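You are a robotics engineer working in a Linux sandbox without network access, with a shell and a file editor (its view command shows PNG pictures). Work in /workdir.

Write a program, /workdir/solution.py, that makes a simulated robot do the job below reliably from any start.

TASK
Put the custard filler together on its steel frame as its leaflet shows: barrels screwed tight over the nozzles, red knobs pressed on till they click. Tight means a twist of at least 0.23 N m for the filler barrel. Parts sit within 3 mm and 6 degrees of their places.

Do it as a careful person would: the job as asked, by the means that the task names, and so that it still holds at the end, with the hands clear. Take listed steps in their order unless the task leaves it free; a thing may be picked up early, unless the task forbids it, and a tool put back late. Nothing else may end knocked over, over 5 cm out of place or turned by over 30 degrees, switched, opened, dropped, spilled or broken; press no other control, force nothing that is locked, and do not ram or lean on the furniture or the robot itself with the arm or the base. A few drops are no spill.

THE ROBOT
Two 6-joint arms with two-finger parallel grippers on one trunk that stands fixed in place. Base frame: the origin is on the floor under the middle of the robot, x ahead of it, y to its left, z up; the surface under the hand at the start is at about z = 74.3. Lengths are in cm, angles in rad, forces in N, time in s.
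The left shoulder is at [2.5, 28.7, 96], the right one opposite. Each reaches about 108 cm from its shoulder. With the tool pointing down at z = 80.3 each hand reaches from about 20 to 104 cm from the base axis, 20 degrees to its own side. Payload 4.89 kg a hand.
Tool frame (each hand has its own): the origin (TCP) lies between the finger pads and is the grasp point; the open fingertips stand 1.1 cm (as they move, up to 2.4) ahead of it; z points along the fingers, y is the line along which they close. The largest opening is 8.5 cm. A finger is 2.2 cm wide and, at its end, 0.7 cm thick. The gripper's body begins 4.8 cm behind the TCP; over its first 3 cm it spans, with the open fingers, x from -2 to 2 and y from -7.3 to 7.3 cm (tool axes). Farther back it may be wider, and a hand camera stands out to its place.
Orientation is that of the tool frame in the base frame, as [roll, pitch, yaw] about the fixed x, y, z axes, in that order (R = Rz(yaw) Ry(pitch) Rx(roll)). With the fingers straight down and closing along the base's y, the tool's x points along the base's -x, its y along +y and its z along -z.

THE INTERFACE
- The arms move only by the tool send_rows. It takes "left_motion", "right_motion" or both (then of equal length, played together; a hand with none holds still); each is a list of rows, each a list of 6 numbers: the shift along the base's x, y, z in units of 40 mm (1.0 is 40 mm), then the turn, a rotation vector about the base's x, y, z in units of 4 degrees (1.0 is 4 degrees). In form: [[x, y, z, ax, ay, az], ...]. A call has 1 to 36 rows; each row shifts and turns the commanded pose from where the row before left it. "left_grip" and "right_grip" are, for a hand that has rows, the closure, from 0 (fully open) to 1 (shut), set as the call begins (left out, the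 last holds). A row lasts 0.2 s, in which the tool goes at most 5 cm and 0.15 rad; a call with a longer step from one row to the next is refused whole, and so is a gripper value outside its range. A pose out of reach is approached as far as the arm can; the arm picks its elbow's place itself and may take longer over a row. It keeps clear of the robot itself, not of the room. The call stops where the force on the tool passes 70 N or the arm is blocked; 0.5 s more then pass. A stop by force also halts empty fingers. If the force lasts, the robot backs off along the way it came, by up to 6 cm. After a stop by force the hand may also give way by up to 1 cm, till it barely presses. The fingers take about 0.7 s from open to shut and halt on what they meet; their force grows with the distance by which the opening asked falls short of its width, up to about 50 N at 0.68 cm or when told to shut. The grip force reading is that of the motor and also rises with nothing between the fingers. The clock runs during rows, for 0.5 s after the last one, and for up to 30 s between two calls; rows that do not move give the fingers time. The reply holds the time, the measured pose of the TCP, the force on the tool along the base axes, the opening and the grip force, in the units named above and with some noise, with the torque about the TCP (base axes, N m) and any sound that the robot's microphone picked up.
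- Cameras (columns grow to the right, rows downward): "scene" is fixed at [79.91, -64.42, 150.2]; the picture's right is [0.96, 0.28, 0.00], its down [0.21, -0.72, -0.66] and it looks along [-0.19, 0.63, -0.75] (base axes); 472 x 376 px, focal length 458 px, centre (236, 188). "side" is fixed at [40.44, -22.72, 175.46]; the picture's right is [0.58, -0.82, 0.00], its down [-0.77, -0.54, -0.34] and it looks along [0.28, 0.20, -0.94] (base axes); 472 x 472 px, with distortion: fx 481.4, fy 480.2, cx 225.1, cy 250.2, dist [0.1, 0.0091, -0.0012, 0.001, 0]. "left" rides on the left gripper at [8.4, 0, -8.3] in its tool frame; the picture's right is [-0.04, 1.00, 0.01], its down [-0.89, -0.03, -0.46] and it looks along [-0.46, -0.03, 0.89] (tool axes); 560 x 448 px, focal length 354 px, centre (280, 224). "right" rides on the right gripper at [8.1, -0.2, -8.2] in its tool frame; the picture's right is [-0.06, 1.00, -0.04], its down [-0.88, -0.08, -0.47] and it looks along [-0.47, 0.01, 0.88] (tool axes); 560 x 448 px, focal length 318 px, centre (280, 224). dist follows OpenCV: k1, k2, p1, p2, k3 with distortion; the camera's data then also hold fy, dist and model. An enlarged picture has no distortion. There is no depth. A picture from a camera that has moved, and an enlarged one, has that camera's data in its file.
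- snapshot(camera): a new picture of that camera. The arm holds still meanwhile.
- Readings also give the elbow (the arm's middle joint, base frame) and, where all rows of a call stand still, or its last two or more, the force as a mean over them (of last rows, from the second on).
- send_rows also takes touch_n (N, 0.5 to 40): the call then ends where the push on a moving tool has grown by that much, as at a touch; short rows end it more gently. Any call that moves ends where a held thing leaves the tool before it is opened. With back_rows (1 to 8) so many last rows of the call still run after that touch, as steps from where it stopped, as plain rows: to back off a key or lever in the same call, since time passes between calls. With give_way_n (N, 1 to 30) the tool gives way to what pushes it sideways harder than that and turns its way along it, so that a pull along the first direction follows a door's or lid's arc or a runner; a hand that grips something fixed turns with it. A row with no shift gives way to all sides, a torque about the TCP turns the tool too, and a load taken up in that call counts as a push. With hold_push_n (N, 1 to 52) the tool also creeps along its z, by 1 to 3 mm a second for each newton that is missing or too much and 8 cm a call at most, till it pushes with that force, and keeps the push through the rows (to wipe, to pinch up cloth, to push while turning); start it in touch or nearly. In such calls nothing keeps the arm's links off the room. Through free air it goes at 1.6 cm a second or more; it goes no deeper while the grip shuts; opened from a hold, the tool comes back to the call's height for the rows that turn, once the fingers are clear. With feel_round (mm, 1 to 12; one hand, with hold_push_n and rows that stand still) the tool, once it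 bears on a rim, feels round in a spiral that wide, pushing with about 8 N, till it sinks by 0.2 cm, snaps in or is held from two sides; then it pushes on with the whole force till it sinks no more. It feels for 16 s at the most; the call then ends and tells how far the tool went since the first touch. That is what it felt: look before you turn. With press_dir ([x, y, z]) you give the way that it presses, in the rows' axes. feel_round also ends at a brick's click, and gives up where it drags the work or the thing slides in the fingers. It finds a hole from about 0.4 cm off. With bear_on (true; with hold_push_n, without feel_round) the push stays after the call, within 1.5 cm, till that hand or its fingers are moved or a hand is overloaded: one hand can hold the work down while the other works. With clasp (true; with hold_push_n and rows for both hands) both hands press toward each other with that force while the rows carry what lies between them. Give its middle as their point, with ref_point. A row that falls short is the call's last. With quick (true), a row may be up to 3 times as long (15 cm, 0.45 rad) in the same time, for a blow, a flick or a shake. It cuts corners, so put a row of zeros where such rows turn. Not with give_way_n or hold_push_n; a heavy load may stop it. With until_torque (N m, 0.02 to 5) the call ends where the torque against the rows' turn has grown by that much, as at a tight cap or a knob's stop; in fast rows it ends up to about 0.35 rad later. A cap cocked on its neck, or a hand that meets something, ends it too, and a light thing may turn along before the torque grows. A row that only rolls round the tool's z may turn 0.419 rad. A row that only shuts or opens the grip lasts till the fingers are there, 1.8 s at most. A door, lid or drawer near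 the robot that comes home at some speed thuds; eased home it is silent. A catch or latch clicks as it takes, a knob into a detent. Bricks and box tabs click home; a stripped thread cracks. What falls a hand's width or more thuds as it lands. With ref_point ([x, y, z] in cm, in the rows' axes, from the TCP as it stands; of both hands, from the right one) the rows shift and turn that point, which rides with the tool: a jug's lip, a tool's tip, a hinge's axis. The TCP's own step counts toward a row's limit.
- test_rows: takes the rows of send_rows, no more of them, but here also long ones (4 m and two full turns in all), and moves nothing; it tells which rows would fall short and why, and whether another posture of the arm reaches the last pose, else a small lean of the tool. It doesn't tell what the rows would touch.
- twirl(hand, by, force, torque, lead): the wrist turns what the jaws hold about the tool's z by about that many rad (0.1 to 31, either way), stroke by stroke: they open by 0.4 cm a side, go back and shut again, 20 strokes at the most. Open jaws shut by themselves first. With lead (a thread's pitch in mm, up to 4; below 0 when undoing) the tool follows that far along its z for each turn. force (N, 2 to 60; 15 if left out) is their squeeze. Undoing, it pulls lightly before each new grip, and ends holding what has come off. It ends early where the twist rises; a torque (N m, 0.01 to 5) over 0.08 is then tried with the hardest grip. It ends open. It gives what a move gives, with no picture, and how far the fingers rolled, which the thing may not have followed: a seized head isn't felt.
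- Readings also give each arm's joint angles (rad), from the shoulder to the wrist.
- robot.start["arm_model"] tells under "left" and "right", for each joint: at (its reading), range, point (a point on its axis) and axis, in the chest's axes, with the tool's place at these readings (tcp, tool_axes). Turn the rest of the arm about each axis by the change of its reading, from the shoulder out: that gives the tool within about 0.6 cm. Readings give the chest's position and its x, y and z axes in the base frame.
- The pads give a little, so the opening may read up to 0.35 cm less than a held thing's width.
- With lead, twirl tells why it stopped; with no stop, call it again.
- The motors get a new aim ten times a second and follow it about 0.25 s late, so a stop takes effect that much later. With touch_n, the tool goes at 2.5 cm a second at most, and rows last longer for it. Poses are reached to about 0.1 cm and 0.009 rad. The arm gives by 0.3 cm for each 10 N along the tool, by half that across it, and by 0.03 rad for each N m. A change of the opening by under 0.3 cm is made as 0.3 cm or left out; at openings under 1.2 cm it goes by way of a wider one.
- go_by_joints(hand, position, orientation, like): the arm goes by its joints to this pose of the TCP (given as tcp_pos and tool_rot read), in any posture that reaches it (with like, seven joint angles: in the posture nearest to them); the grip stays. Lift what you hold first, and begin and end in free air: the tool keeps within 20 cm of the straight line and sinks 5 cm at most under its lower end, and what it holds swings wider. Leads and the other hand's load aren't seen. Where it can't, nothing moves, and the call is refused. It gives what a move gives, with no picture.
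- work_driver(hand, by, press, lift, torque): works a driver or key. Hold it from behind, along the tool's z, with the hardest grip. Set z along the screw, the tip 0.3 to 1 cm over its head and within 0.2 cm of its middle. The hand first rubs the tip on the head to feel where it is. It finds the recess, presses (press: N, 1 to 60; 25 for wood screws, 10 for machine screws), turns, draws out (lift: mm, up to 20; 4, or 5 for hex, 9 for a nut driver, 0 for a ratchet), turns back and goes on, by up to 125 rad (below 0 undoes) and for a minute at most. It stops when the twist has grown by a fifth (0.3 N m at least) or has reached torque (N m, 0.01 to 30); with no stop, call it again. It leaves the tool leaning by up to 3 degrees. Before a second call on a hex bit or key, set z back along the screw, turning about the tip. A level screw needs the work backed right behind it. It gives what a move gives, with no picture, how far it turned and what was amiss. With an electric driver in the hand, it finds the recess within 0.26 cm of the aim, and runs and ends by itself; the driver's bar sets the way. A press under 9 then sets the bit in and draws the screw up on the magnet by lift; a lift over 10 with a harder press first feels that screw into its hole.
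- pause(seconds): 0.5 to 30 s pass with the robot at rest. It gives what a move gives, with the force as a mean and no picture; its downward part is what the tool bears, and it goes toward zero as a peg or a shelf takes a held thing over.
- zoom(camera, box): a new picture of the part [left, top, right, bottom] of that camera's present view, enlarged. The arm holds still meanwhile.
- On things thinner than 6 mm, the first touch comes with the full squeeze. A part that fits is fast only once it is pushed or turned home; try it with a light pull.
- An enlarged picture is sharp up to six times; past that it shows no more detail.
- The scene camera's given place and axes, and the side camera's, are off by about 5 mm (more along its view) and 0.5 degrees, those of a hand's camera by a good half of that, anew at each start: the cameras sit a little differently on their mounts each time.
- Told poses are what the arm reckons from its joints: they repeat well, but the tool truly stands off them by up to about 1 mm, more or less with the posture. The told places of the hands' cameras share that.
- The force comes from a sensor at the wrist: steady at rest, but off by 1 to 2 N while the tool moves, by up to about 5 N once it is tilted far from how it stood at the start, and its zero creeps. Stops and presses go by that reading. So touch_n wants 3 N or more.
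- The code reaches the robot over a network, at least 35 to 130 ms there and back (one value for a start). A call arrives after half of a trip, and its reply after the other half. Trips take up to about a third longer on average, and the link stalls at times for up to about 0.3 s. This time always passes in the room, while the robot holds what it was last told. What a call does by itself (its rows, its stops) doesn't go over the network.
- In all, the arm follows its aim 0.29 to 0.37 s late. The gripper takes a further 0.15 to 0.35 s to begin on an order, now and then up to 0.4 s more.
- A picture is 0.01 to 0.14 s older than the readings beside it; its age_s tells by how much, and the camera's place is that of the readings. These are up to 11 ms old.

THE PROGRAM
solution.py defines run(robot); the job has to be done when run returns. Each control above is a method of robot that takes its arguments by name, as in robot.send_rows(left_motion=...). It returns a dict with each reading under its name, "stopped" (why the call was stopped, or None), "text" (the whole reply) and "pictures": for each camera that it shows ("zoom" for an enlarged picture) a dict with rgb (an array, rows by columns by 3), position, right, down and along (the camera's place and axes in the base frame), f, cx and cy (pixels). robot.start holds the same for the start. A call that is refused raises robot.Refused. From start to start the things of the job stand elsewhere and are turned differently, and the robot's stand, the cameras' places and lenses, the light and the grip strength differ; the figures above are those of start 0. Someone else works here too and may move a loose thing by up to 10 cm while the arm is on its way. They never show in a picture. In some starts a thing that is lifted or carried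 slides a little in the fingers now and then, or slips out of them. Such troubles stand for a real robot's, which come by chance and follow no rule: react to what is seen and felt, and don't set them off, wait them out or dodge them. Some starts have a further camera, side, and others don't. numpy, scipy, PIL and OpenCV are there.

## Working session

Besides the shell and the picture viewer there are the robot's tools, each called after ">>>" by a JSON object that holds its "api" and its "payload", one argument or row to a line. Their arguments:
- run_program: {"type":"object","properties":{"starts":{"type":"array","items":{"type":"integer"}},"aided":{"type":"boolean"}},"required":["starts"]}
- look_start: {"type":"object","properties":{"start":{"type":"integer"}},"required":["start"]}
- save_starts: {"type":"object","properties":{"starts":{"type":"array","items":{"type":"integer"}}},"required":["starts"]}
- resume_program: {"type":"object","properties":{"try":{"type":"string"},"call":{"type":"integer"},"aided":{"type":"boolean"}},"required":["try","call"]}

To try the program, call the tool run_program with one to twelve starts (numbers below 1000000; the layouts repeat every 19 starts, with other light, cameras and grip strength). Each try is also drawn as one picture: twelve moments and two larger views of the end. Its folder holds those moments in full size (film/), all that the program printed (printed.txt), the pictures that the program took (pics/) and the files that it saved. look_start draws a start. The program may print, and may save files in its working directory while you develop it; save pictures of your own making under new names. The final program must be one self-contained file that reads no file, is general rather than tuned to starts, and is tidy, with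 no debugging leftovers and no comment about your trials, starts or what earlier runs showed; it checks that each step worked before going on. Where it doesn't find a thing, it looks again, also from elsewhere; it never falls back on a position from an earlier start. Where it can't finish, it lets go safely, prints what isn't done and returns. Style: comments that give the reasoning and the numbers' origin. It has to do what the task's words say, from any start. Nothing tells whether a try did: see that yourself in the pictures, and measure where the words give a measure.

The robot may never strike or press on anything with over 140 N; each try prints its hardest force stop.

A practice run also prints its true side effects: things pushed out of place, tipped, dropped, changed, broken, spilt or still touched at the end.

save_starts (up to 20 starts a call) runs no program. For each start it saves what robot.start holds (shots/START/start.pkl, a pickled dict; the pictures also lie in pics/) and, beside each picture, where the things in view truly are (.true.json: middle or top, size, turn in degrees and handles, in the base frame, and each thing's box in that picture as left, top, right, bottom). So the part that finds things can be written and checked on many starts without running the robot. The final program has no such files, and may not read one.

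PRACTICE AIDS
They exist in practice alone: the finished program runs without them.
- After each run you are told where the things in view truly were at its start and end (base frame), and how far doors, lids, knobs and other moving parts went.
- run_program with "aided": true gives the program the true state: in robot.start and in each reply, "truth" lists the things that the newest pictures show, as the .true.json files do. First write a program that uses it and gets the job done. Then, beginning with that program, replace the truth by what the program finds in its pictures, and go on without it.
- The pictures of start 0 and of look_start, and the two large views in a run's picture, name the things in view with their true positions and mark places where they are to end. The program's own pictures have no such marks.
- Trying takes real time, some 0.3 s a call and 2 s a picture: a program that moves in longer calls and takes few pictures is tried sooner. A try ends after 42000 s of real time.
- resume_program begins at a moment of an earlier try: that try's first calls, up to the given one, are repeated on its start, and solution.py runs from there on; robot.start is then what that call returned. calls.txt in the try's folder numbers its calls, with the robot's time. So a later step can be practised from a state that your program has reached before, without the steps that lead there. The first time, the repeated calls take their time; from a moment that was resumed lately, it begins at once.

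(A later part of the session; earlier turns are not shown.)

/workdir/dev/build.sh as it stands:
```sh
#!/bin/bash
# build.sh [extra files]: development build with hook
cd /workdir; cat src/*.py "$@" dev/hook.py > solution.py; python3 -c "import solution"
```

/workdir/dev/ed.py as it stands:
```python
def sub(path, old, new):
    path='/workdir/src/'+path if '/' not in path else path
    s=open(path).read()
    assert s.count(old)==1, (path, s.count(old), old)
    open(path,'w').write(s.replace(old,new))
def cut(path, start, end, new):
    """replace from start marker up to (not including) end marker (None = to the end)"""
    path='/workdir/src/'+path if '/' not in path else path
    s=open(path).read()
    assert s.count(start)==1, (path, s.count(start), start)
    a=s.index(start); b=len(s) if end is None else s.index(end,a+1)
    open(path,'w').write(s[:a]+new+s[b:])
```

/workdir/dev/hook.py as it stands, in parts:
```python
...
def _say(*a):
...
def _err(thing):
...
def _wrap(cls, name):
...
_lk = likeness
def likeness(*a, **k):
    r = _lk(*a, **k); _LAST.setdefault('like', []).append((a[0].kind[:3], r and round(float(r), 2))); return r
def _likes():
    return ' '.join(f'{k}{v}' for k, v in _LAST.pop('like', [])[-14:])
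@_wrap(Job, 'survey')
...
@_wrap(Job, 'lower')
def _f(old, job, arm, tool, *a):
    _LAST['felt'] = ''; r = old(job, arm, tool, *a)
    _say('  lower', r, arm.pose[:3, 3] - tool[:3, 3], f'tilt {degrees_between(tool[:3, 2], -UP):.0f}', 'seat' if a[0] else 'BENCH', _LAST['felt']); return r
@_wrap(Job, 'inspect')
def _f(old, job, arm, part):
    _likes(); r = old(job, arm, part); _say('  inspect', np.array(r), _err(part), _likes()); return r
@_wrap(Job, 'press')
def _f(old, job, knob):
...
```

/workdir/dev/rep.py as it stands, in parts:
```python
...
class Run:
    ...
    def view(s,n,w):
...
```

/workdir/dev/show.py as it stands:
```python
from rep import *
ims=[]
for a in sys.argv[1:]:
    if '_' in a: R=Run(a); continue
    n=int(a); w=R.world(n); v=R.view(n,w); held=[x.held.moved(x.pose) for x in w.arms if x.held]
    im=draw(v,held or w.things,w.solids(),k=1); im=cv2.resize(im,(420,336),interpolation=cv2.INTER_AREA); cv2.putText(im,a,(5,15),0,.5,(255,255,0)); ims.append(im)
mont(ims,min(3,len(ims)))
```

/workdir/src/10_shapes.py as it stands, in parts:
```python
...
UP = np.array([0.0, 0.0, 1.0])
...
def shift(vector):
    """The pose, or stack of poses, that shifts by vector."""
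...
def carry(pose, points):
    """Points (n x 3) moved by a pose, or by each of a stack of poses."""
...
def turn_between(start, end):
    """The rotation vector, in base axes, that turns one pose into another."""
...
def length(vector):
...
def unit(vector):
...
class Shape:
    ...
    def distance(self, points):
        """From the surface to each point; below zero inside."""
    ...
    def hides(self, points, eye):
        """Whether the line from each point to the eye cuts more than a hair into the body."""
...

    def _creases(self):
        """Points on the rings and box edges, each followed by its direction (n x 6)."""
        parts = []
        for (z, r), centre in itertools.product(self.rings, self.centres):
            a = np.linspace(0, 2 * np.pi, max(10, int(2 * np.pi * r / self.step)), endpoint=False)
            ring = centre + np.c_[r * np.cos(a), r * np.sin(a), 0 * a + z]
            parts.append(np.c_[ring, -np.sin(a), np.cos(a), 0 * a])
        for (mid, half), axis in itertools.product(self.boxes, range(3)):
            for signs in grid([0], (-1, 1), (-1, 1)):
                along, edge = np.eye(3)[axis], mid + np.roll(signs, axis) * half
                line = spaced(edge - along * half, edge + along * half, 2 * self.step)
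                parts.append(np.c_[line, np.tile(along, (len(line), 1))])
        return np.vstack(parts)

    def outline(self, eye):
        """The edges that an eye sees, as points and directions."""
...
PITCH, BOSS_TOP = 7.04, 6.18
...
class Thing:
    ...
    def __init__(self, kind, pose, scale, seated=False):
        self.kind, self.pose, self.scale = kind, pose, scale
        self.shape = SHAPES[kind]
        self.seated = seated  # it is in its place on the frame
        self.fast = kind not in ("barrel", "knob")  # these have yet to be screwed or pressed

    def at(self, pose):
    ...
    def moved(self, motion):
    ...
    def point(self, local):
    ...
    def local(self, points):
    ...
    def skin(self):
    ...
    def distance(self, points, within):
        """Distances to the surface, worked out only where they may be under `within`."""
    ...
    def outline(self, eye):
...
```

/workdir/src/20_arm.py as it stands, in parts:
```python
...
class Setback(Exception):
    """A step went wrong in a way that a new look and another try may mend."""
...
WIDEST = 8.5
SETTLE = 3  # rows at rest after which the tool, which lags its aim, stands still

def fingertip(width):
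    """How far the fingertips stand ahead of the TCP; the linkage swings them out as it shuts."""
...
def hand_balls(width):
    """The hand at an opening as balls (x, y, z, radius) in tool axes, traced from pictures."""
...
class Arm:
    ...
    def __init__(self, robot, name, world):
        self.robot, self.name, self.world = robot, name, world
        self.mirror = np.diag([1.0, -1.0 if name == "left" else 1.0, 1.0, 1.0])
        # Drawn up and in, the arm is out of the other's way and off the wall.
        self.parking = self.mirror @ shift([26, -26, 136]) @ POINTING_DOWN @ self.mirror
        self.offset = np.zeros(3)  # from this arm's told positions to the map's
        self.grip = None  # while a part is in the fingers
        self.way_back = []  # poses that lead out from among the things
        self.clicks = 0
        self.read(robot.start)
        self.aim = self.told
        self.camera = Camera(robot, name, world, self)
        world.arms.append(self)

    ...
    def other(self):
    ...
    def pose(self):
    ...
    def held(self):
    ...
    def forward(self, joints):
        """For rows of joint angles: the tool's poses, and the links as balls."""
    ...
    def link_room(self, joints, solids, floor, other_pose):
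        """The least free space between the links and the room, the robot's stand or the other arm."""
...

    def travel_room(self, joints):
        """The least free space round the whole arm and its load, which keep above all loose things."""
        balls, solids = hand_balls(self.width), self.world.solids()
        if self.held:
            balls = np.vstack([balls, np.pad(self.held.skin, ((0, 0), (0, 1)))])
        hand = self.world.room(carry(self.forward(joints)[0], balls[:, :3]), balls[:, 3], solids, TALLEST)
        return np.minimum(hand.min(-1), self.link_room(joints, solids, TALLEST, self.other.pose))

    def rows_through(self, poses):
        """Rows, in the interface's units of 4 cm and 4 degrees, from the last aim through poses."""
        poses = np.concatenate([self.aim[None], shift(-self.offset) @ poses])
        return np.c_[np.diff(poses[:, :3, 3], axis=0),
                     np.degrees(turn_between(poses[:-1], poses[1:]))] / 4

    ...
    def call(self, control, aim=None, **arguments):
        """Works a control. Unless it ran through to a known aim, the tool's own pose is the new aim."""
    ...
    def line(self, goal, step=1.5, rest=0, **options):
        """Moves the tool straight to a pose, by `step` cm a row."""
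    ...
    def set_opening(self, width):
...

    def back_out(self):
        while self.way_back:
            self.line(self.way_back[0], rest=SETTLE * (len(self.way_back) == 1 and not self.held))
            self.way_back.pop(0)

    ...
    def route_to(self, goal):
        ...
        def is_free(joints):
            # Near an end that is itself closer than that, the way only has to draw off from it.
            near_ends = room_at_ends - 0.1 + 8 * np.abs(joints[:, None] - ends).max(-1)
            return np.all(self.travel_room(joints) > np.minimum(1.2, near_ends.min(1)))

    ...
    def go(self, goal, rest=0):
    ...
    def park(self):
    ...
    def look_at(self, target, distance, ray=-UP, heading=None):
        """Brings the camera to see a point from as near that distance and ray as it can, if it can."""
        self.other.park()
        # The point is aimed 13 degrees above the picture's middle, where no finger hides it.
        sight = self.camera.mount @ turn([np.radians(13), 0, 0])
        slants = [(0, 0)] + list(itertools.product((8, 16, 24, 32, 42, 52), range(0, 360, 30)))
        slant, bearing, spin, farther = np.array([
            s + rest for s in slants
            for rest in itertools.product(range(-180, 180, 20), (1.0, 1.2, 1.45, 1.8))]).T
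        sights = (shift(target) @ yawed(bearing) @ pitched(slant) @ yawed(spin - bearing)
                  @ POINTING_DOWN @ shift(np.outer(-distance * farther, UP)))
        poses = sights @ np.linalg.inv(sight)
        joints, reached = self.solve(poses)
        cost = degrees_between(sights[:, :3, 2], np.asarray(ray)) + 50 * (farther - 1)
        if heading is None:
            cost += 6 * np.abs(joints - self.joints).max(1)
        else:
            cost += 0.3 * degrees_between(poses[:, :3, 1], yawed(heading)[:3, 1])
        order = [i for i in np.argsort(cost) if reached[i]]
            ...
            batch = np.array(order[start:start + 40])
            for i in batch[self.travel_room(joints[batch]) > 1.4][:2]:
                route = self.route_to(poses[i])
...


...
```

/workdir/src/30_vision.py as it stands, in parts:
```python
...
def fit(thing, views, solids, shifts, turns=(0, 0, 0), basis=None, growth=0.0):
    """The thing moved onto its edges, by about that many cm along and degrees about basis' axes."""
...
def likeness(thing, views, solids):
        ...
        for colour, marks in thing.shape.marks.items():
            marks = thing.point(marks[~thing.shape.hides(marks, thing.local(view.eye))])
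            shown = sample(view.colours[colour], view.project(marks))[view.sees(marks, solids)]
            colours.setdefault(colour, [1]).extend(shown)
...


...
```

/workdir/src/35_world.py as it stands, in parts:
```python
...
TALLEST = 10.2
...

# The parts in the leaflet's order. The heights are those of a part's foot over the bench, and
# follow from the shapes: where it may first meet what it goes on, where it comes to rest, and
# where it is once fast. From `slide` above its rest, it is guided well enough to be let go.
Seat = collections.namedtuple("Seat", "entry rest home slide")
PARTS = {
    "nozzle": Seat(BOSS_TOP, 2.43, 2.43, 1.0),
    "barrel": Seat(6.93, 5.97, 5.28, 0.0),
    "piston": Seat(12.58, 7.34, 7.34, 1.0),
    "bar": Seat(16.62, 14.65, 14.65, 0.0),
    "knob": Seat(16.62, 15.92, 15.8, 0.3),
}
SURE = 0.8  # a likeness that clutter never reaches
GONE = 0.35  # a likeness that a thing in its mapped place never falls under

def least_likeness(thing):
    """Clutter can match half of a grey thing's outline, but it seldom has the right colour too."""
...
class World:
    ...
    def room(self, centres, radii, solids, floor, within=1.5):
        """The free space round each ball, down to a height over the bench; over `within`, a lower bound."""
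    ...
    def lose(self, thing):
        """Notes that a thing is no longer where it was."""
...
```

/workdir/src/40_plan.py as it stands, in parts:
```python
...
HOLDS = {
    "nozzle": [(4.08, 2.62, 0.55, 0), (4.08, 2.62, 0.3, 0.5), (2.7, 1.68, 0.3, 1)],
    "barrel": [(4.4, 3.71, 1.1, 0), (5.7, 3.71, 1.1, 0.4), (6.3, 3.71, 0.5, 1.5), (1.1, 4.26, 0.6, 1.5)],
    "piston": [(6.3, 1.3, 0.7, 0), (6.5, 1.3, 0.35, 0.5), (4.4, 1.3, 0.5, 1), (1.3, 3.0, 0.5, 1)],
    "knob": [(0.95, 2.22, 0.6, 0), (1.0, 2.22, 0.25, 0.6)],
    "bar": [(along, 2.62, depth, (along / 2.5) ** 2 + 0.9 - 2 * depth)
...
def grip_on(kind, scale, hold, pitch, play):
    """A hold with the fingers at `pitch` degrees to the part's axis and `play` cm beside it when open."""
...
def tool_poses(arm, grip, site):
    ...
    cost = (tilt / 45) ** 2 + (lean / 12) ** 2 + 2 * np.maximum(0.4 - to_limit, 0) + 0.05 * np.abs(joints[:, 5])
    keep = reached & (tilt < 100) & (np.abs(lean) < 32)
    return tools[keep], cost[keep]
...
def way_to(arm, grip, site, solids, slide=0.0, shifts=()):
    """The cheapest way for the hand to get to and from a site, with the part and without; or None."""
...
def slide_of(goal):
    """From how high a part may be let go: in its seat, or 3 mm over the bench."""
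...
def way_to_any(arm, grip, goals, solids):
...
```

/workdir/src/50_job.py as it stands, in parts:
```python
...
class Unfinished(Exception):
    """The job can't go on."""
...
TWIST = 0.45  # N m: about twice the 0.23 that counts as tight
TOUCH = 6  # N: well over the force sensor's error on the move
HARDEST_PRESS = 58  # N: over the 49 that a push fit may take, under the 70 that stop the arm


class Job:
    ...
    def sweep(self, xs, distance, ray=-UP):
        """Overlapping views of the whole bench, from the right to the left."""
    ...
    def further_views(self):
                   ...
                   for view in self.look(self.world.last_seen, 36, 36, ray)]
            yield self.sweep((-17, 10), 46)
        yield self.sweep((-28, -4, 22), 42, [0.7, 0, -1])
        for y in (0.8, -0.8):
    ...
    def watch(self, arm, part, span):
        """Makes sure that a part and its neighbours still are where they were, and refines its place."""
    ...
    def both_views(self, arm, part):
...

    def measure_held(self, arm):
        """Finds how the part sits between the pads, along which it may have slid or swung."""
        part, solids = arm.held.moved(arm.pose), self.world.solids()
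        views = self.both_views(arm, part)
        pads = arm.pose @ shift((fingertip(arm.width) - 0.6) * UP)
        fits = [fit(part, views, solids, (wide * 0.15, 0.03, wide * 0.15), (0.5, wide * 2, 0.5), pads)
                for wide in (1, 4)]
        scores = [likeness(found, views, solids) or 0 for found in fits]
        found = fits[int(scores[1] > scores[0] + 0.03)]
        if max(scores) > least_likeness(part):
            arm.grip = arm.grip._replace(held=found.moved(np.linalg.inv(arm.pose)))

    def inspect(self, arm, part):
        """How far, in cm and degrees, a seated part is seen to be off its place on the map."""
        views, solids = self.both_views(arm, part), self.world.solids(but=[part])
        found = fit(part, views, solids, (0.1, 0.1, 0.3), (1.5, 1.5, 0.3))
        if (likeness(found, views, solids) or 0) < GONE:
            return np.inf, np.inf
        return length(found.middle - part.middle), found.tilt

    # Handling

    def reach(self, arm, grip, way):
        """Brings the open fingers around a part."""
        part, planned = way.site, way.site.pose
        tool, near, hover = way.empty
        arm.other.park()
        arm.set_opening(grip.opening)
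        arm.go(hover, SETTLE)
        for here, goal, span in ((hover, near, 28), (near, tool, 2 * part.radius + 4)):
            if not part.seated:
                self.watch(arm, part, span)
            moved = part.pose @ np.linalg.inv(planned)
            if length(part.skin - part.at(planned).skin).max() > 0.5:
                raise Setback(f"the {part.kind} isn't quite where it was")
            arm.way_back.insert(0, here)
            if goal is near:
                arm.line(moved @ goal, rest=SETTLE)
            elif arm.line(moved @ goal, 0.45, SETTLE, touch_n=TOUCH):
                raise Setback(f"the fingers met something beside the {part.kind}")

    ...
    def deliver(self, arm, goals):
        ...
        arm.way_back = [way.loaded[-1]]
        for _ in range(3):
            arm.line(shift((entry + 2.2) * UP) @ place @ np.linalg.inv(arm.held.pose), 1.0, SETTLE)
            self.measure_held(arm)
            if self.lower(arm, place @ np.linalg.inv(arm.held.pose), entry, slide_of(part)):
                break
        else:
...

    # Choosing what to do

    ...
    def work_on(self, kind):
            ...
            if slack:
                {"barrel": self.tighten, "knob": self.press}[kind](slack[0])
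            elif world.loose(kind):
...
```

```bash
cd /workdir/dev && python3 - <<'E'
from ed import *
sub('30_vision.py','''            marks = thing.point(marks[~thing.shape.hides(marks, thing.local(view.eye))])
''','''            marks = thing.point(marks[thing.shape.faces(marks, thing.local(view.eye))])
''')
sub('10_shapes.py','''    def _creases(self):''','''    def faces(self, points, eye):
        """Whether the eye sees each surface point from over 25 degrees, and so well inside the outline."""
        return (self.distance(points + 0.3 * unit(eye - points)) > 0.13) & ~self.hides(points, eye)

    def _creases(self):''')
sub('10_shapes.py','self.fast = kind not in ("barrel", "knob")  # these have yet to be screwed or pressed','self.fast = kind in ("nozzle", "bar")  # the others have yet to be screwed or pressed home')
cut('20_arm.py','    def travel_room','    def rows_through','''    def travel_room(self, joints):
        """The least free space round the loaded hand and round the links, above all loose things (n x 2)."""
        balls, solids = hand_balls(self.width), self.world.solids()
        if self.held:
            balls = np.vstack([balls, np.pad(self.held.skin, ((0, 0), (0, 1)))])
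        hand = self.world.room(carry(self.forward(joints)[0], balls[:, :3]), balls[:, 3], solids, TALLEST)
        return np.c_[hand.min(-1), self.link_room(joints, solids, TALLEST, self.other.pose)]

''')
sub('20_arm.py','''            # Near an end that is itself closer than that, the way only has to draw off from it.
            near_ends = room_at_ends - 0.1 + 8 * np.abs(joints[:, None] - ends).max(-1)
''','''            # From an end that is itself closer than that, the hand only has to draw off by degrees.
            near_ends = room_at_ends - 0.1 + [8, 0] * np.abs(joints[:, None] - ends).max(-1, keepdims=True)
''')
sub('20_arm.py','self.travel_room(joints[batch]) > 1.4','self.travel_room(joints[batch]).min(1) > 1.4')
sub('20_arm.py','''        self.clicks = 0
''','''        self.tried = []  # poses at which parts were to be taken or left
        self.clicks = 0
''')
sub('20_arm.py','''    def back_out(self):''','''    def push_down(self, level, limit):
        """Pushes in steps until something clicks, the tool bottoms near the level or the force is at the limit."""
        unloaded, clicks = self.force, self.clicks
        for _ in range(25):
            load, before = self.force - unloaded, self.pose[2, 3] - level
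            step = min(np.clip(before, 0.35, 0.9), (limit - load[2]) / STIFFNESS)
            if step < 0.1 or before < -0.25:
                return
            # Yielding to the side load lets the part find the middle of its guide.
            self.line(shift(self.offset + np.r_[0.015 * load[:2], -step]) @ self.aim, 0.25)
            left = self.pose[2, 3] - level
            if self.clicks > clicks or before - 0.06 < left < 0.2:
                return

    def back_out(self):''')
sub('20_arm.py','SETTLE = 3 ','STIFFNESS = 20  # N for each cm by which the aim lies inside something firm\nSETTLE = 3 ')
sub('40_plan.py','''    keep = reached''','''    for tried in arm.tried:  # a second try had better differ from the first
        if length(tried[:3, 3] - site.middle) < site.radius + 3:
            turned = length(turn_between(tried, tools))
            cost += 2 * np.exp(-2 * turned ** 2) * (length(tools[:, :3, 3] - tried[:3, 3]) < 1.5)
    keep = reached''')
cut('35_world.py','# The parts in the leaflet','SURE =','''# The parts in the leaflet's order. The heights are those of a part's foot over the bench, and
# follow from the shapes: where it may first meet what it goes on, where it is let go, and where
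# it is once fast. From `slide` above that rest, it is guided well enough to be let go early.
# `push` is the most force that it gets: the push fits may take 49 N, and 70 N stop the arm.
Seat = collections.namedtuple("Seat", "entry rest home slide push")
PARTS = {
    "nozzle": Seat(BOSS_TOP, 2.43, 2.43, 1.0, 20),
    "barrel": Seat(6.93, 5.93, 5.26, 0.0, 12),
    "piston": Seat(12.56, 7.34, 7.34, 1.0, 58),
    "bar": Seat(16.62, 14.65, 14.65, 0.0, 25),
    "knob": Seat(16.62, 15.9, 15.8, 0.3, 58),
}
''')
sub('50_job.py','HARDEST_PRESS = 58  # N: over the 49 that a push fit may take, under the 70 that stop the arm\n','')
sub('50_job.py','''            yield self.sweep((-17, 10), 46)
''','''        yield self.sweep((-17, 10), 46)
''')
cut('50_job.py','    def measure_held','    # Choosing what','''    def measure_held(self, arm):
        """Finds how the part sits between the pads; returns how far it had slid or swung along them."""
        part, solids = arm.held.moved(arm.pose), self.world.solids()
        views = self.both_views(arm, part)
        pads = arm.pose @ shift((fingertip(arm.width) - 0.6) * UP)
        found = best = part
        best_score = least_likeness(part)
        for wide in (1, 4, 4, 2):
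            found = fit(found, views, solids, (0.15 * wide, 0.03, 0.15 * wide), (0.5, 2 * wide, 0.5), pads)
            score = likeness(found, views, solids) or 0
            if score > best_score + 0.015:
                best, best_score = found, score
        arm.grip = arm.grip._replace(held=best.moved(np.linalg.inv(arm.pose)))
        return length(best.skin - part.skin).max()

    def in_place(self, arm, part, within):
        """Whether a seated part is seen within so many cm of its place on the map, and upright."""
        views, solids = self.both_views(arm, part), self.world.solids(but=[part])
        found = fit(part, views, solids, (0.1, 0.1, 0.3), (1.5, 1.5, 0.3))
        return bool((likeness(found, views, solids) or 0) > least_likeness(part)
                    and length(found.middle - part.middle) < within and found.tilt < 5)

    # Handling

    def reach(self, arm, grip, way):
        """Brings the open fingers around a part; false if they meet something on the way."""
        part, planned = way.site, way.site.pose
        tool, near, hover = way.empty
        arm.tried.append(tool)
        arm.other.park()
        arm.set_opening(grip.opening)
        arm.go(hover, SETTLE)

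        def checked(pose, span):
            if not part.seated:
                self.watch(arm, part, span)
            if length(part.skin - part.at(planned).skin).max() > 0.5:
                raise Setback(f"the {part.kind} isn't quite where it was")
            return part.pose @ np.linalg.inv(planned) @ pose

        near = checked(near, 28)
        arm.way_back = [hover]
        arm.line(near, rest=SETTLE)
        tool = checked(tool, 2 * part.radius + 4)
        arm.way_back = [near, hover]
        return not arm.line(tool, 0.45, SETTLE, touch_n=TOUCH)

    def fetch(self, plan):
        arm, part, planned = plan.arm, plan.pick.site, plan.pick.site.pose
        if not self.reach(arm, plan.grip, plan.pick):
            raise Setback(f"the fingers met something beside the {part.kind}")
        arm.set_opening(0)
        # The pads give by up to 0.35 cm.
        if not -0.45 < arm.width - plan.grip.width < 0.3:
            arm.set_opening(plan.grip.opening)
            self.world.lose(part)
            raise Setback(f"the fingers missed the {part.kind}")
        self.world.things.remove(part)
        arm.grip = plan.grip
        arm.way_back = list(part.pose @ np.linalg.inv(planned) @ plan.pick.loaded[1:])
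        arm.back_out()

    def lower(self, arm, part, tool, entry):
        """Lowers the held part by feel toward the tool's pose; true if it gets deep enough."""
        def height():
            return arm.pose[2, 3] - tool[2, 3]

        def sink(start):
            arm.line(shift((tool[2, 3] - 0.6 - start[2, 3]) * UP) @ start, 0.2, touch_n=TOUCH)

        for _ in range(2):  # the second move takes out what the first one missed
            arm.line(shift((entry + 0.5) * UP) @ tool, 0.45, SETTLE, touch_n=TOUCH)
        sink(tool)
        if part.seated and height() > entry - 0.35:  # it stands on the rim
            arm.call(self.robot.send_rows, hold_push_n=9, feel_round=4, press_dir=[0, 0, -1],
                     **{f"{arm.name}_motion": [[0] * 6] * 5})
            sink(arm.pose)
        deep_enough = slide_of(part) + 0.3
        if (0 if part.kind == "piston" else deep_enough) < height() < entry - 0.35:
            arm.push_down(tool[2, 3], PARTS[part.kind].push)
        return height() < (min(deep_enough, entry - 0.35) if part.seated else deep_enough)

    def deliver(self, arm, goals):
        """Takes the held part to the handiest of the goals and leaves it there."""
        world, kind, clicks = self.world, arm.held.kind, arm.clicks
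        way = way_to_any(arm, arm.grip, goals, world.solids())
        if way is None:
            raise Setback(f"the {kind} can't be set down in this grip")
        part, place = way.site, way.loaded[0] @ arm.held.pose
        entry = part.seated * (PARTS[kind].entry - PARTS[kind].rest) * part.scale
        arm.tried.append(way.loaded[0])
        arm.go(way.loaded[-1])
        arm.way_back = [way.loaded[-1]]
        for _ in range(5):
            arm.line(shift((entry + 2.2) * UP) @ place @ np.linalg.inv(arm.held.pose), 1.0, SETTLE)
            # After a large correction the part is measured again before it is lowered.
            if self.measure_held(arm) < 0.4 and self.lower(arm, part, place @ np.linalg.inv(arm.held.pose), entry):
                break
        else:
            raise Setback(f"the {kind} doesn't go into its place")
        opening, arm.grip, arm.tried = arm.grip.opening, None, []
        world.things.append(part)
        arm.way_back = list(arm.pose @ np.linalg.inv(way.empty[0]) @ way.empty[1:])
        arm.set_opening(opening)
        arm.back_out()
        if not part.seated:
            self.watch(arm, part, 2 * part.radius + 8)
        elif kind == "piston":  # if the fingers slid down its rod, it still stands high
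            part.fast = self.in_place(arm, part, 0.18)
        elif not self.in_place(arm, part, 0.3):
            world.lose(part)
            raise Setback(f"the {kind} didn't stay in its place")
        elif kind == "knob":
            part.fast = arm.clicks > clicks

    def handier_way(self, part, grip):
        """The arm that gets at a seated part more easily, and its way there."""
        ways = [(arm, way_to(arm, grip, part, self.world.solids(but=[part]))) for arm in self.world.arms]
        if not any(way for _, way in ways):
            raise Unfinished(f"neither hand gets at the {part.kind}")
        return min(filter(all, ways), key=lambda pair: pair[0].parked + pair[1].cost)

    def tighten(self, barrel):
        """Screws a barrel down until the wrist feels the twist, and sees that it went all the way."""
        grip = grip_on("barrel", barrel.scale, HOLDS["barrel"][1], 0, 0.8)
        arm, way = self.handier_way(barrel, grip)
        if not self.reach(arm, grip, way):
            raise Setback("the fingers met the barrel's rim")
        # The collar sinks by 7 mm in under three turns, so the thread's pitch is 2.5 mm.
        reply = arm.call(self.robot.twirl, hand=arm.name, by=31, force=30, torque=TWIST, lead=2.5)
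        arm.set_opening(grip.opening)
        arm.back_out()
        barrel.pose[2, 3] = self.world.bench + PARTS["barrel"].home * barrel.scale
        if "torque asked for" not in (reply["stopped"] or ""):
            raise Setback("the barrel isn't tight yet")
        if not self.in_place(arm, barrel, 0.25):
            raise Setback("the barrel jammed on its thread")
        barrel.fast = True

    def press(self, part):
        """Presses a piston or a knob home with the shut fingertips; a knob has to click."""
        top = part.shape.skin[:, 2].max()
        grip = grip_on(part.kind, part.scale, (top + 0.3, 0, 0, 0), 0, 0)
        arm, way = self.handier_way(part, grip)
        self.reach(arm, grip, way)
        clicks = arm.clicks
        # The level asked for a knob is out of its reach, so only its click or the force ends the push.
        arm.push_down(way.empty[0][2, 3] - (0.8 if part.kind == "knob" else 0.3), PARTS[part.kind].push)
        arm.back_out()
        part.pose[2, 3] = self.world.bench + PARTS[part.kind].home * part.scale
        if not self.in_place(arm, part, 0.28):
            self.world.lose(part)
            raise Setback(f"the {part.kind} isn't in its place after the press")
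        if part.kind == "knob" and arm.clicks == clicks:
            raise Setback("the knob didn't click")
        part.fast = True

''')
sub('50_job.py','{"barrel": self.tighten, "knob": self.press}[kind](slack[0])','(self.tighten if kind == "barrel" else self.press)(slack[0])')
H='/workdir/dev/hook.py'
sub(H,'''def _f(old, job, arm, tool, *a):
    _LAST['felt'] = ''; r = old(job, arm, tool, *a)''','''def _f(old, job, arm, part, tool, *a):
    _LAST['felt'] = ''; _LAST['fmax'] = 0; r = old(job, arm, part, tool, *a)''')
sub(H,"else 'BENCH', _LAST['felt'])","else 'BENCH', 'F', _LAST['fmax'], _LAST['felt'])")
cut(H,"@_wrap(Job, 'inspect')","@_wrap(Job, 'press')",'''@_wrap(Job, 'in_place')
def _f(old, job, arm, part, *a):
    _likes(); r = old(job, arm, part, *a); f = _LAST['liked']; _say('  in_place', r, 'seen', f.middle - part.middle, f'{f.tilt:.1f}', _err(part), _likes()); return r
''')
sub(H,"r = _lk(*a, **k); _LAST.setdefault('like', []).append((a[0].kind[:3], r and round(float(r), 2))); return r","r = _lk(*a, **k); _LAST['liked'] = a[0]; _LAST.setdefault('like', []).append((a[0].kind[:4], r and round(float(r), 2))); return r")
sub(H,"for k, v in _LAST.pop('like', [])[-14:])","for k, v in [x for x in _LAST.pop('like', []) if x[1] is not None][-12:])")
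E
sed -n '176,181p' ../runs/011_start16/trace.txt | cut -c1-250; cd ..; dev/build.sh
```

```text
176 reach_from_above/reach/line send_rows {'left_motion': 4} 303.8 [71.92, 1.88, 90.6] 5.32 0.1 [0.8, -0.4, 0.6] [0.08, 0.1, 0.02] []
177 reach_from_above/reach/line send_rows {'touch_n': 6, 'left_motion': 12} 306.9 [71.93, 1.79, 86.67] 5.32 0.0 [0.5, 0.5, 0.5] [-0.04, 0.08, 0.0] []
178 assemble/work_on/tighten twirl {'hand': 'left', 'by': 24, 'force': 30, 'torque': 0.45, 'lead': 2.5} 372.4 [71.85, 1.77, 86.22] 5.71 0.1 [0.6, 0.3, 0.5] [-0.04, 0.07, 0.0] ['fingers rolled: 13.491', 'strokes: 7', 'stopped: the twist at the wrist r
179 work_on/tighten/set_opening send_rows {'left_grip': 0.37, 'left_motion': 1} 374.0 [71.85, 1.77, 86.22] 5.32 0.0 [0.9, 0.1, 0.4] [0.0, 0.11, -0.01] []
180 tighten/back_out/line send_rows {'left_motion': 3} 375.4 [71.86, 1.79, 90.6] 5.32 0.1 [0.7, 0.2, -0.4] [-0.03, 0.09, 0.0] []
181 tighten/back_out/line send_rows {'left_motion': 4} 377.0 [71.92, 1.79, 91.44] 5.32 0.2 [0.9, -0.1, -0.1] [0.04, 0.11, 0.0] []
```

```bash
cd /workdir/dev && python3 - <<'E'
from ed import *
sub('50_job.py','''        reply = arm.call(self.robot.twirl, hand=arm.name, by=31, force=30, torque=TWIST, lead=2.5)
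''','''        for _ in range(3):
            reply = arm.call(self.robot.twirl, hand=arm.name, by=24, force=30, torque=TWIST, lead=2.5)
            if reply["stopped"]:
                break
''')
E
cd ..; dev/build.sh; cat > dev/n.sh <<'E'
#!/bin/bash
# n.sh RUN [grep -v pattern]
grep -v "${2:-watch\|width}" /workdir/runs/$1/notes.txt | sed "s/  */ /g; s/\[ /[/g; s/ \]/]/g; s/'stopped: the twist at the wrist rose to the torque asked for'/TIGHT/; s/ out \[0. 0. 0.6\]//; s/\([ []\)0\./\1./g; s/-0\./-./g" | cut -c1-${3:-200}
E
chmod +x dev/n.sh
```

```text
(no output)
```

>>> {"api": "run_program", "payload": {
  "starts": [0,7,1,3,8,5],
  "aided": true
}}

```text
start 0: the program ran to its end; ended at 1058 s after 499 calls; force stops 0; side effects: none; picture: runs/013_start0/film.png
truly, at the start (base frame, cm): push bar middle [62.0, -3.9, 76.4], turned -109.0 degrees; steel nozzle middle [68.7, -20.6, 76.6], turned -10.0 degrees; white piston middle [51.2, -17.4, 79.0], turned -41.0 degrees; steel nozzle middle [48.8, -9.6, 76.6], turned -12.0 degrees; white piston middle [79.4, -18.2, 79.0], turned -101.0 degrees; steel nozzle middle [76.8, 20.6, 76.6], turned -72.0 degrees; white piston middle [79.4, -12.3, 79.0], turned 135.0 degrees; filler barrel middle [58.5, 19.3, 76.4], turned 125.0 degrees; red knob middle [62.0, 12.7, 75.3], turned 157.0 degrees; filler barrel middle [92.2, 12.1, 76.4], turned 12.0 degrees; red knob middle [76.1, -27.8, 75.3], turned -17.0 degrees; filler barrel middle [80.8, 0.5, 76.4], turned 50.0 degrees; red knob middle [49.6, -27.5, 75.3], turned -71.0 degrees; nozzle rack middle [73.9, 13.8, 75.9], turned -127.0 degrees; bar rest middle [63.0, -3.4, 75.1], turned -90.0 degrees; small nylon mould middle [66.1,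 -36.6, 76.1], turned -120.0 degrees
truly, at the end (base frame, cm): push bar middle [73.5, -5.2, 89.6], turned 76.0 degrees; steel nozzle middle [73.5, -5.3, 79.1], turned -54.0 degrees; white piston middle [73.5, -5.3, 86.3], turned -85.0 degrees; steel nozzle middle [75.2, 1.5, 79.1], turned -57.0 degrees; white piston middle [75.2, 1.5, 86.3], turned 156.0 degrees; steel nozzle middle [71.7, -12.1, 79.1], turned -135.0 degrees; white piston middle [71.8, -12.2, 86.3], turned 81.0 degrees; filler barrel middle [71.8, -12.2, 83.3], turned -57.0 degrees; red knob middle [75.2, 1.5, 91.2], turned 43.0 degrees; filler barrel middle [73.5, -5.3, 83.3], turned -81.0 degrees; red knob middle [73.5, -5.3, 91.2], turned -101.0 degrees; filler barrel middle [75.2, 1.5, 83.3], turned -87.0 degrees; red knob middle [71.8, -12.2, 91.2], turned -105.0 degrees
The custard filler is together.

start 7: the program ran to its end; ended at 1066 s after 508 calls; force stops 0; side effects: none; picture: runs/013_start7/film.png
truly, at the start (base frame, cm): push bar middle [69.4, 16.3, 76.4], turned -88.0 degrees; steel nozzle middle [58.5, 3.6, 76.7], turned -177.0 degrees; white piston middle [79.4, 9.6, 79.2], turned -14.0 degrees; steel nozzle middle [62.1, 7.5, 76.7], turned 83.0 degrees; white piston middle [58.2, 11.5, 79.2], turned 110.0 degrees; steel nozzle middle [89.2, 26.7, 76.7], turned -64.0 degrees; white piston middle [55.1, 0.5, 79.2], turned 98.0 degrees; filler barrel middle [74.9, 42.9, 76.5], turned -91.0 degrees; red knob middle [79.6, -0.9, 75.3], turned -77.0 degrees; filler barrel middle [51.2, 24.0, 76.5], turned -42.0 degrees; red knob middle [85.9, 12.4, 75.3], turned 159.0 degrees; filler barrel middle [92.2, 48.8, 76.5], turned -157.0 degrees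; red knob middle [59.2, -5.1, 75.3], turned 102.0 degrees; nozzle rack middle [72.4, 32.8, 75.9], turned -102.0 degrees; small nylon mould middle [60.2, -13.1, 75.9], turned -96.0 degrees; small nylon mould middle [54.2, -29.8, 75.9], turned -118.0 degrees
truly, at the end (base frame, cm): push bar middle [75.2, 15.3, 90.4], turned 82.0 degrees; steel nozzle middle [74.1, 7.9, 79.3], turned 76.0 degrees; white piston middle [76.2, 22.8, 87.0], turned -102.0 degrees; steel nozzle middle [76.2, 22.8, 79.3], turned -6.0 degrees; white piston middle [75.2, 15.3, 87.0], turned 32.0 degrees; steel nozzle middle [75.2, 15.4, 79.3], turned -152.0 degrees; white piston middle [74.2, 7.9, 87.0], turned 31.0 degrees; filler barrel middle [76.2, 22.8, 83.8], turned 145.0 degrees; red knob middle [74.2, 7.9, 92.1], turned -145.0 degrees; filler barrel middle [75.2, 15.3, 83.8], turned 175.0 degrees; red knob middle [76.2, 22.8, 92.1], turned 121.0 degrees; filler barrel middle [74.2, 7.9, 83.8], turned 94.0 degrees; red knob middle [75.2, 15.3, 92.1], turned 44.0 degrees
Trying again: the barrel slipped out.
The custard filler is together.

start 1: the program ran to its end; ended at 1172 s after 583 calls; force stops 0; side effects: none; picture: runs/013_start1/film.png
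truly, at the start (base frame, cm): push bar middle [66.4, 1.8, 76.5], turned -121.0 degrees; steel nozzle middle [67.8, 35.6, 76.7], turned -41.0 degrees; white piston middle [87.1, 20.8, 79.2], turned -179.0 degrees; steel nozzle middle [67.6, 16.2, 76.7], turned -175.0 degrees; white piston middle [74.6, -11.6, 79.2], turned -60.0 degrees; steel nozzle middle [60.1, 23.8, 76.7], turned -52.0 degrees; white piston middle [51.0, -3.7, 79.2], turned -19.0 degrees; filler barrel middle [56.0, 2.8, 76.5], turned -50.0 degrees; red knob middle [63.8, -11.9, 75.4], turned 4.0 degrees; filler barrel middle [85.7, 7.4, 76.5], turned -2.0 degrees; red knob middle [78.1, -14.9, 75.4], turned -178.0 degrees; filler barrel middle [97.3, 42.4, 76.5], turned -10.0 degrees; red knob middle [88.1, -8.3, 75.4], turned 67.0 degrees; small nylon mould middle [59.0, -24.8, 76.2], turned -108.0 degrees; small nylon mould middle [68.0, -22.3, 76.2], turned -102.0 degrees; small nylon mould middle [61.1, -34.3, 76.2], turned -85.0 degrees
truly, at the end (base frame, cm): push bar middle [76.7, 9.5, 89.9], turned 86.0 degrees; steel nozzle middle [76.7, 9.5, 79.2], turned -124.0 degrees; white piston middle [76.3, 2.3, 86.6], turned 118.0 degrees; steel nozzle middle [77.1, 16.6, 79.2], turned 122.0 degrees; white piston middle [77.1, 16.6, 86.6], turned -114.0 degrees; steel nozzle middle [76.3, 2.3, 79.2], turned -96.0 degrees; white piston middle [76.7, 9.5, 86.6], turned -63.0 degrees; filler barrel middle [77.1, 16.7, 83.5], turned -15.0 degrees; red knob middle [77.1, 16.6, 91.5], turned -40.0 degrees; filler barrel middle [76.2, 2.4, 83.5], turned -64.0 degrees; red knob middle [76.3, 2.3, 91.5], turned 99.0 degrees; filler barrel middle [76.7, 9.5, 83.5], turned -40.0 degrees; red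 knob middle [76.7, 9.5, 91.5], turned -16.0 degrees
Trying again: a barrel is no longer where it was.
Trying again: the barrel isn't quite where it was.
The custard filler is together.

start 3: the program ran to its end; ended at 1152 s after 539 calls; force stops 0; side effects: none; picture: runs/013_start3/film.png
truly, at the start (base frame, cm): push bar middle [59.4, 31.8, 76.1], turned -85.0 degrees; steel nozzle middle [45.1, 37.2, 76.4], turned 77.0 degrees; white piston middle [77.3, 31.9, 78.9], turned 159.0 degrees; steel nozzle middle [72.1, 32.0, 76.4], turned 26.0 degrees; white piston middle [78.7, 40.4, 78.9], turned -84.0 degrees; steel nozzle middle [65.2, 62.1, 76.4], turned 66.0 degrees; white piston middle [76.5, 25.3, 78.9], turned -171.0 degrees; filler barrel middle [56.8, 58.4, 76.2], turned 62.0 degrees; red knob middle [65.3, 16.1, 75.1], turned -7.0 degrees; filler barrel middle [40.6, 26.1, 76.2], turned -106.0 degrees; red knob middle [73.7, 9.7, 75.1], turned 92.0 degrees; filler barrel middle [40.3, 50.4, 76.2], turned -127.0 degrees; red knob middle [52.6, 7.3, 75.1], turned -117.0 degrees; small nylon mould middle [63.5, 2.2, 75.7], turned -67.0 degrees; small nylon mould middle [70.8, -1.8, 75.7], turned -82.0 degrees; small nylon mould middle [60.5, -16.0, 75.7], turned -133.0 degrees
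truly, at the end (base frame, cm): push bar middle [65.6, 31.9, 89.9], turned -77.0 degrees; steel nozzle middle [67.2, 24.7, 79.0], turned -69.0 degrees; white piston middle [65.6, 31.9, 86.5], turned 22.0 degrees; steel nozzle middle [64.0, 39.0, 79.0], turned -91.0 degrees; white piston middle [64.0, 39.0, 86.5], turned 138.0 degrees; steel nozzle middle [65.7, 31.9, 79.0], turned -42.0 degrees; white piston middle [67.3, 24.8, 86.5], turned 52.0 degrees; filler barrel middle [65.6, 31.9, 83.3], turned -19.0 degrees; red knob middle [64.0, 39.0, 91.5], turned -125.0 degrees; filler barrel middle [67.2, 24.8, 83.3], turned -37.0 degrees; red knob middle [67.3, 24.8, 91.5], turned -24.0 degrees; filler barrel middle [64.0, 39.0, 83.3], turned -98.0 degrees; red knob middle [65.6, 31.9, 91.5], turned 136.0 degrees
Trying again: a knob is no longer where it was.
The custard filler is together.

start 8: the program ran to its end; ended at 1004 s after 496 calls; force stops 0; side effects: none; picture: runs/013_start8/film.png
truly, at the start (base frame, cm): push bar middle [74.1, 5.3, 75.3], turned 91.0 degrees; steel nozzle middle [93.2, 24.8, 75.7], turned -100.0 degrees; white piston middle [91.2, -1.6, 78.2], turned -130.0 degrees; steel nozzle middle [63.2, 39.0, 75.7], turned -65.0 degrees; white piston middle [93.8, 5.5, 78.2], turned 153.0 degrees; steel nozzle middle [77.1, 32.4, 75.7], turned 45.0 degrees; white piston middle [89.3, -10.7, 78.2], turned -44.0 degrees; filler barrel middle [104.9, 37.0, 75.5], turned -1.0 degrees; red knob middle [69.8, -9.9, 74.4], turned 162.0 degrees; filler barrel middle [65.3, 9.6, 75.5], turned 83.0 degrees; red knob middle [68.8, -18.0, 74.4], turned -6.0 degrees; filler barrel middle [56.3, 28.6, 75.5], turned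 176.0 degrees; red knob middle [78.8, -13.2, 74.4], turned 161.0 degrees; nozzle rack middle [76.8, 23.6, 74.9], turned -78.0 degrees; small nylon mould middle [66.2, -25.4, 75.1], turned -131.0 degrees; small nylon mould middle [64.8, -33.9, 75.1], turned -69.0 degrees
truly, at the end (base frame, cm): push bar middle [82.0, 7.3, 89.3], turned 86.0 degrees; steel nozzle middle [82.1, 7.2, 78.3], turned 156.0 degrees; white piston middle [82.0, 7.3, 85.9], turned 117.0 degrees; steel nozzle middle [81.5, -0.1, 78.3], turned 123.0 degrees; white piston middle [81.5, -0.1, 85.9], turned 99.0 degrees; steel nozzle middle [82.5, 14.6, 78.3], turned -57.0 degrees; white piston middle [82.6, 14.7, 85.9], turned -138.0 degrees; filler barrel middle [82.6, 14.6, 82.7], turned 78.0 degrees; red knob middle [82.1, 7.3, 91.0], turned 89.0 degrees; filler barrel middle [81.5, -0.1, 82.7], turned -34.0 degrees; red knob middle [82.6, 14.7, 90.9], turned -70.0 degrees; filler barrel middle [82.0, 7.3, 82.7], turned 98.0 degrees; red knob middle [81.5, -0.1, 91.0], turned 78.0 degrees
Trying again: a barrel is no longer where it was.
The custard filler is together.

start 5: the program ran to its end; ended at 1134 s after 516 calls; force stops 0; side effects: none; picture: runs/013_start5/film.png
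truly, at the start (base frame, cm): push bar middle [50.1, 10.8, 76.4], turned -92.0 degrees; steel nozzle middle [50.3, 48.7, 76.8], turned -172.0 degrees; white piston middle [66.7, -1.4, 79.3], turned 82.0 degrees; steel nozzle middle [59.9, 23.0, 76.9], turned -8.0 degrees; white piston middle [60.2, 13.8, 79.3], turned 23.0 degrees; steel nozzle middle [60.6, 34.3, 76.8], turned 146.0 degrees; white piston middle [71.8, 4.0, 79.3], turned 99.0 degrees; filler barrel middle [65.7, 53.4, 76.6], turned -164.0 degrees; red knob middle [58.8, -0.7, 75.5], turned -87.0 degrees; filler barrel middle [74.1, 23.6, 76.6], turned -6.0 degrees; red knob middle [79.3, -3.1, 75.5], turned -170.0 degrees; filler barrel middle [38.3, 38.5, 76.6], turned -156.0 degrees; red knob middle [68.9, 13.5, 75.5], turned 162.0 degrees; nozzle rack middle [62.8, 38.8, 76.1], turned -62.0 degrees; small nylon mould middle [63.3, -13.9, 76.1], turned -32.0 degrees; small nylon mould middle [48.6, -17.5, 76.1], turned -124.0 degrees
truly, at the end (base frame, cm): push bar middle [64.4, 17.1, 90.3], turned -91.0 degrees; steel nozzle middle [64.5, 24.4, 79.4], turned 149.0 degrees; white piston middle [64.4, 17.0, 86.9], turned -8.0 degrees; steel nozzle middle [64.4, 17.1, 79.4], turned -87.0 degrees; white piston middle [64.5, 24.3, 86.9], turned 11.0 degrees; steel nozzle middle [64.3, 9.7, 79.4], turned -45.0 degrees; white piston middle [64.3, 9.7, 86.9], turned -11.0 degrees; filler barrel middle [64.4, 17.0, 83.7], turned 129.0 degrees; red knob middle [64.3, 9.7, 91.9], turned 171.0 degrees; filler barrel middle [64.3, 9.7, 83.7], turned -132.0 degrees; red knob middle [64.4, 17.0, 91.9], turned 87.0 degrees; filler barrel middle [64.5, 24.3, 83.7], turned -154.0 degrees; red knob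 middle [64.5, 24.3, 91.9], turned -109.0 degrees
Trying again: the bar slipped out.
The custard filler is together.
```

```bash
cd /workdir && ls && ls runs && wc -l src/*.py dev/hook.py && cat dev/n.sh && ls runs/013* 
```

```text
dev
pics
runs
shots
solution.py
src
start0
002_start0
003_start0
004_start0
005_start0
006_start0
007_start0
008_start0
009_start1
009_start2
009_start3
009_start4
009_start5
009_start6
009_start7
009_start8
009_start9
010_start10
010_start11
010_start12
010_start13
010_start14
010_start15
010_start16
010_start17
010_start18
010_start20
010_start23
010_start27
011_start0
011_start16
011_start7
012_start16
013_start0
013_start1
013_start3
013_start5
013_start7
013_start8
  322 src/10_shapes.py
  339 src/20_arm.py
  341 src/30_vision.py
  203 src/35_world.py
  183 src/40_plan.py
  366 src/50_job.py
  105 dev/hook.py
 1859 total
#!/bin/bash
# n.sh RUN [grep -v pattern]
grep -v "${2:-watch\|width}" /workdir/runs/$1/notes.txt | sed "s/  */ /g; s/\[ /[/g; s/ \]/]/g; s/'stopped: the twist at the wrist rose to the torque asked for'/TIGHT/; s/ out \[0. 0. 0.6\]//; s/\([ []\)0\./\1./g; s/-0\./-./g" | cut -c1-${3:-200}
runs/013_start0:
calls.txt
film
film.png
notes.txt
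pics
printed.txt
solution.py
trace.txt
views.pkl

runs/013_start1:
calls.txt
film
film.png
notes.txt
pics
printed.txt
solution.py
trace.txt
views.pkl

runs/013_start3:
calls.txt
film
film.png
notes.txt
pics
printed.txt
solution.py
trace.txt
views.pkl

runs/013_start5:
calls.txt
film
film.png
notes.txt
pics
printed.txt
solution.py
trace.txt
views.pkl

runs/013_start7:
calls.txt
film
film.png
notes.txt
pics
printed.txt
solution.py
trace.txt
views.pkl

runs/013_start8:
calls.txt
film
film.png
notes.txt
pics
printed.txt
solution.py
trace.txt
views.pkl
```

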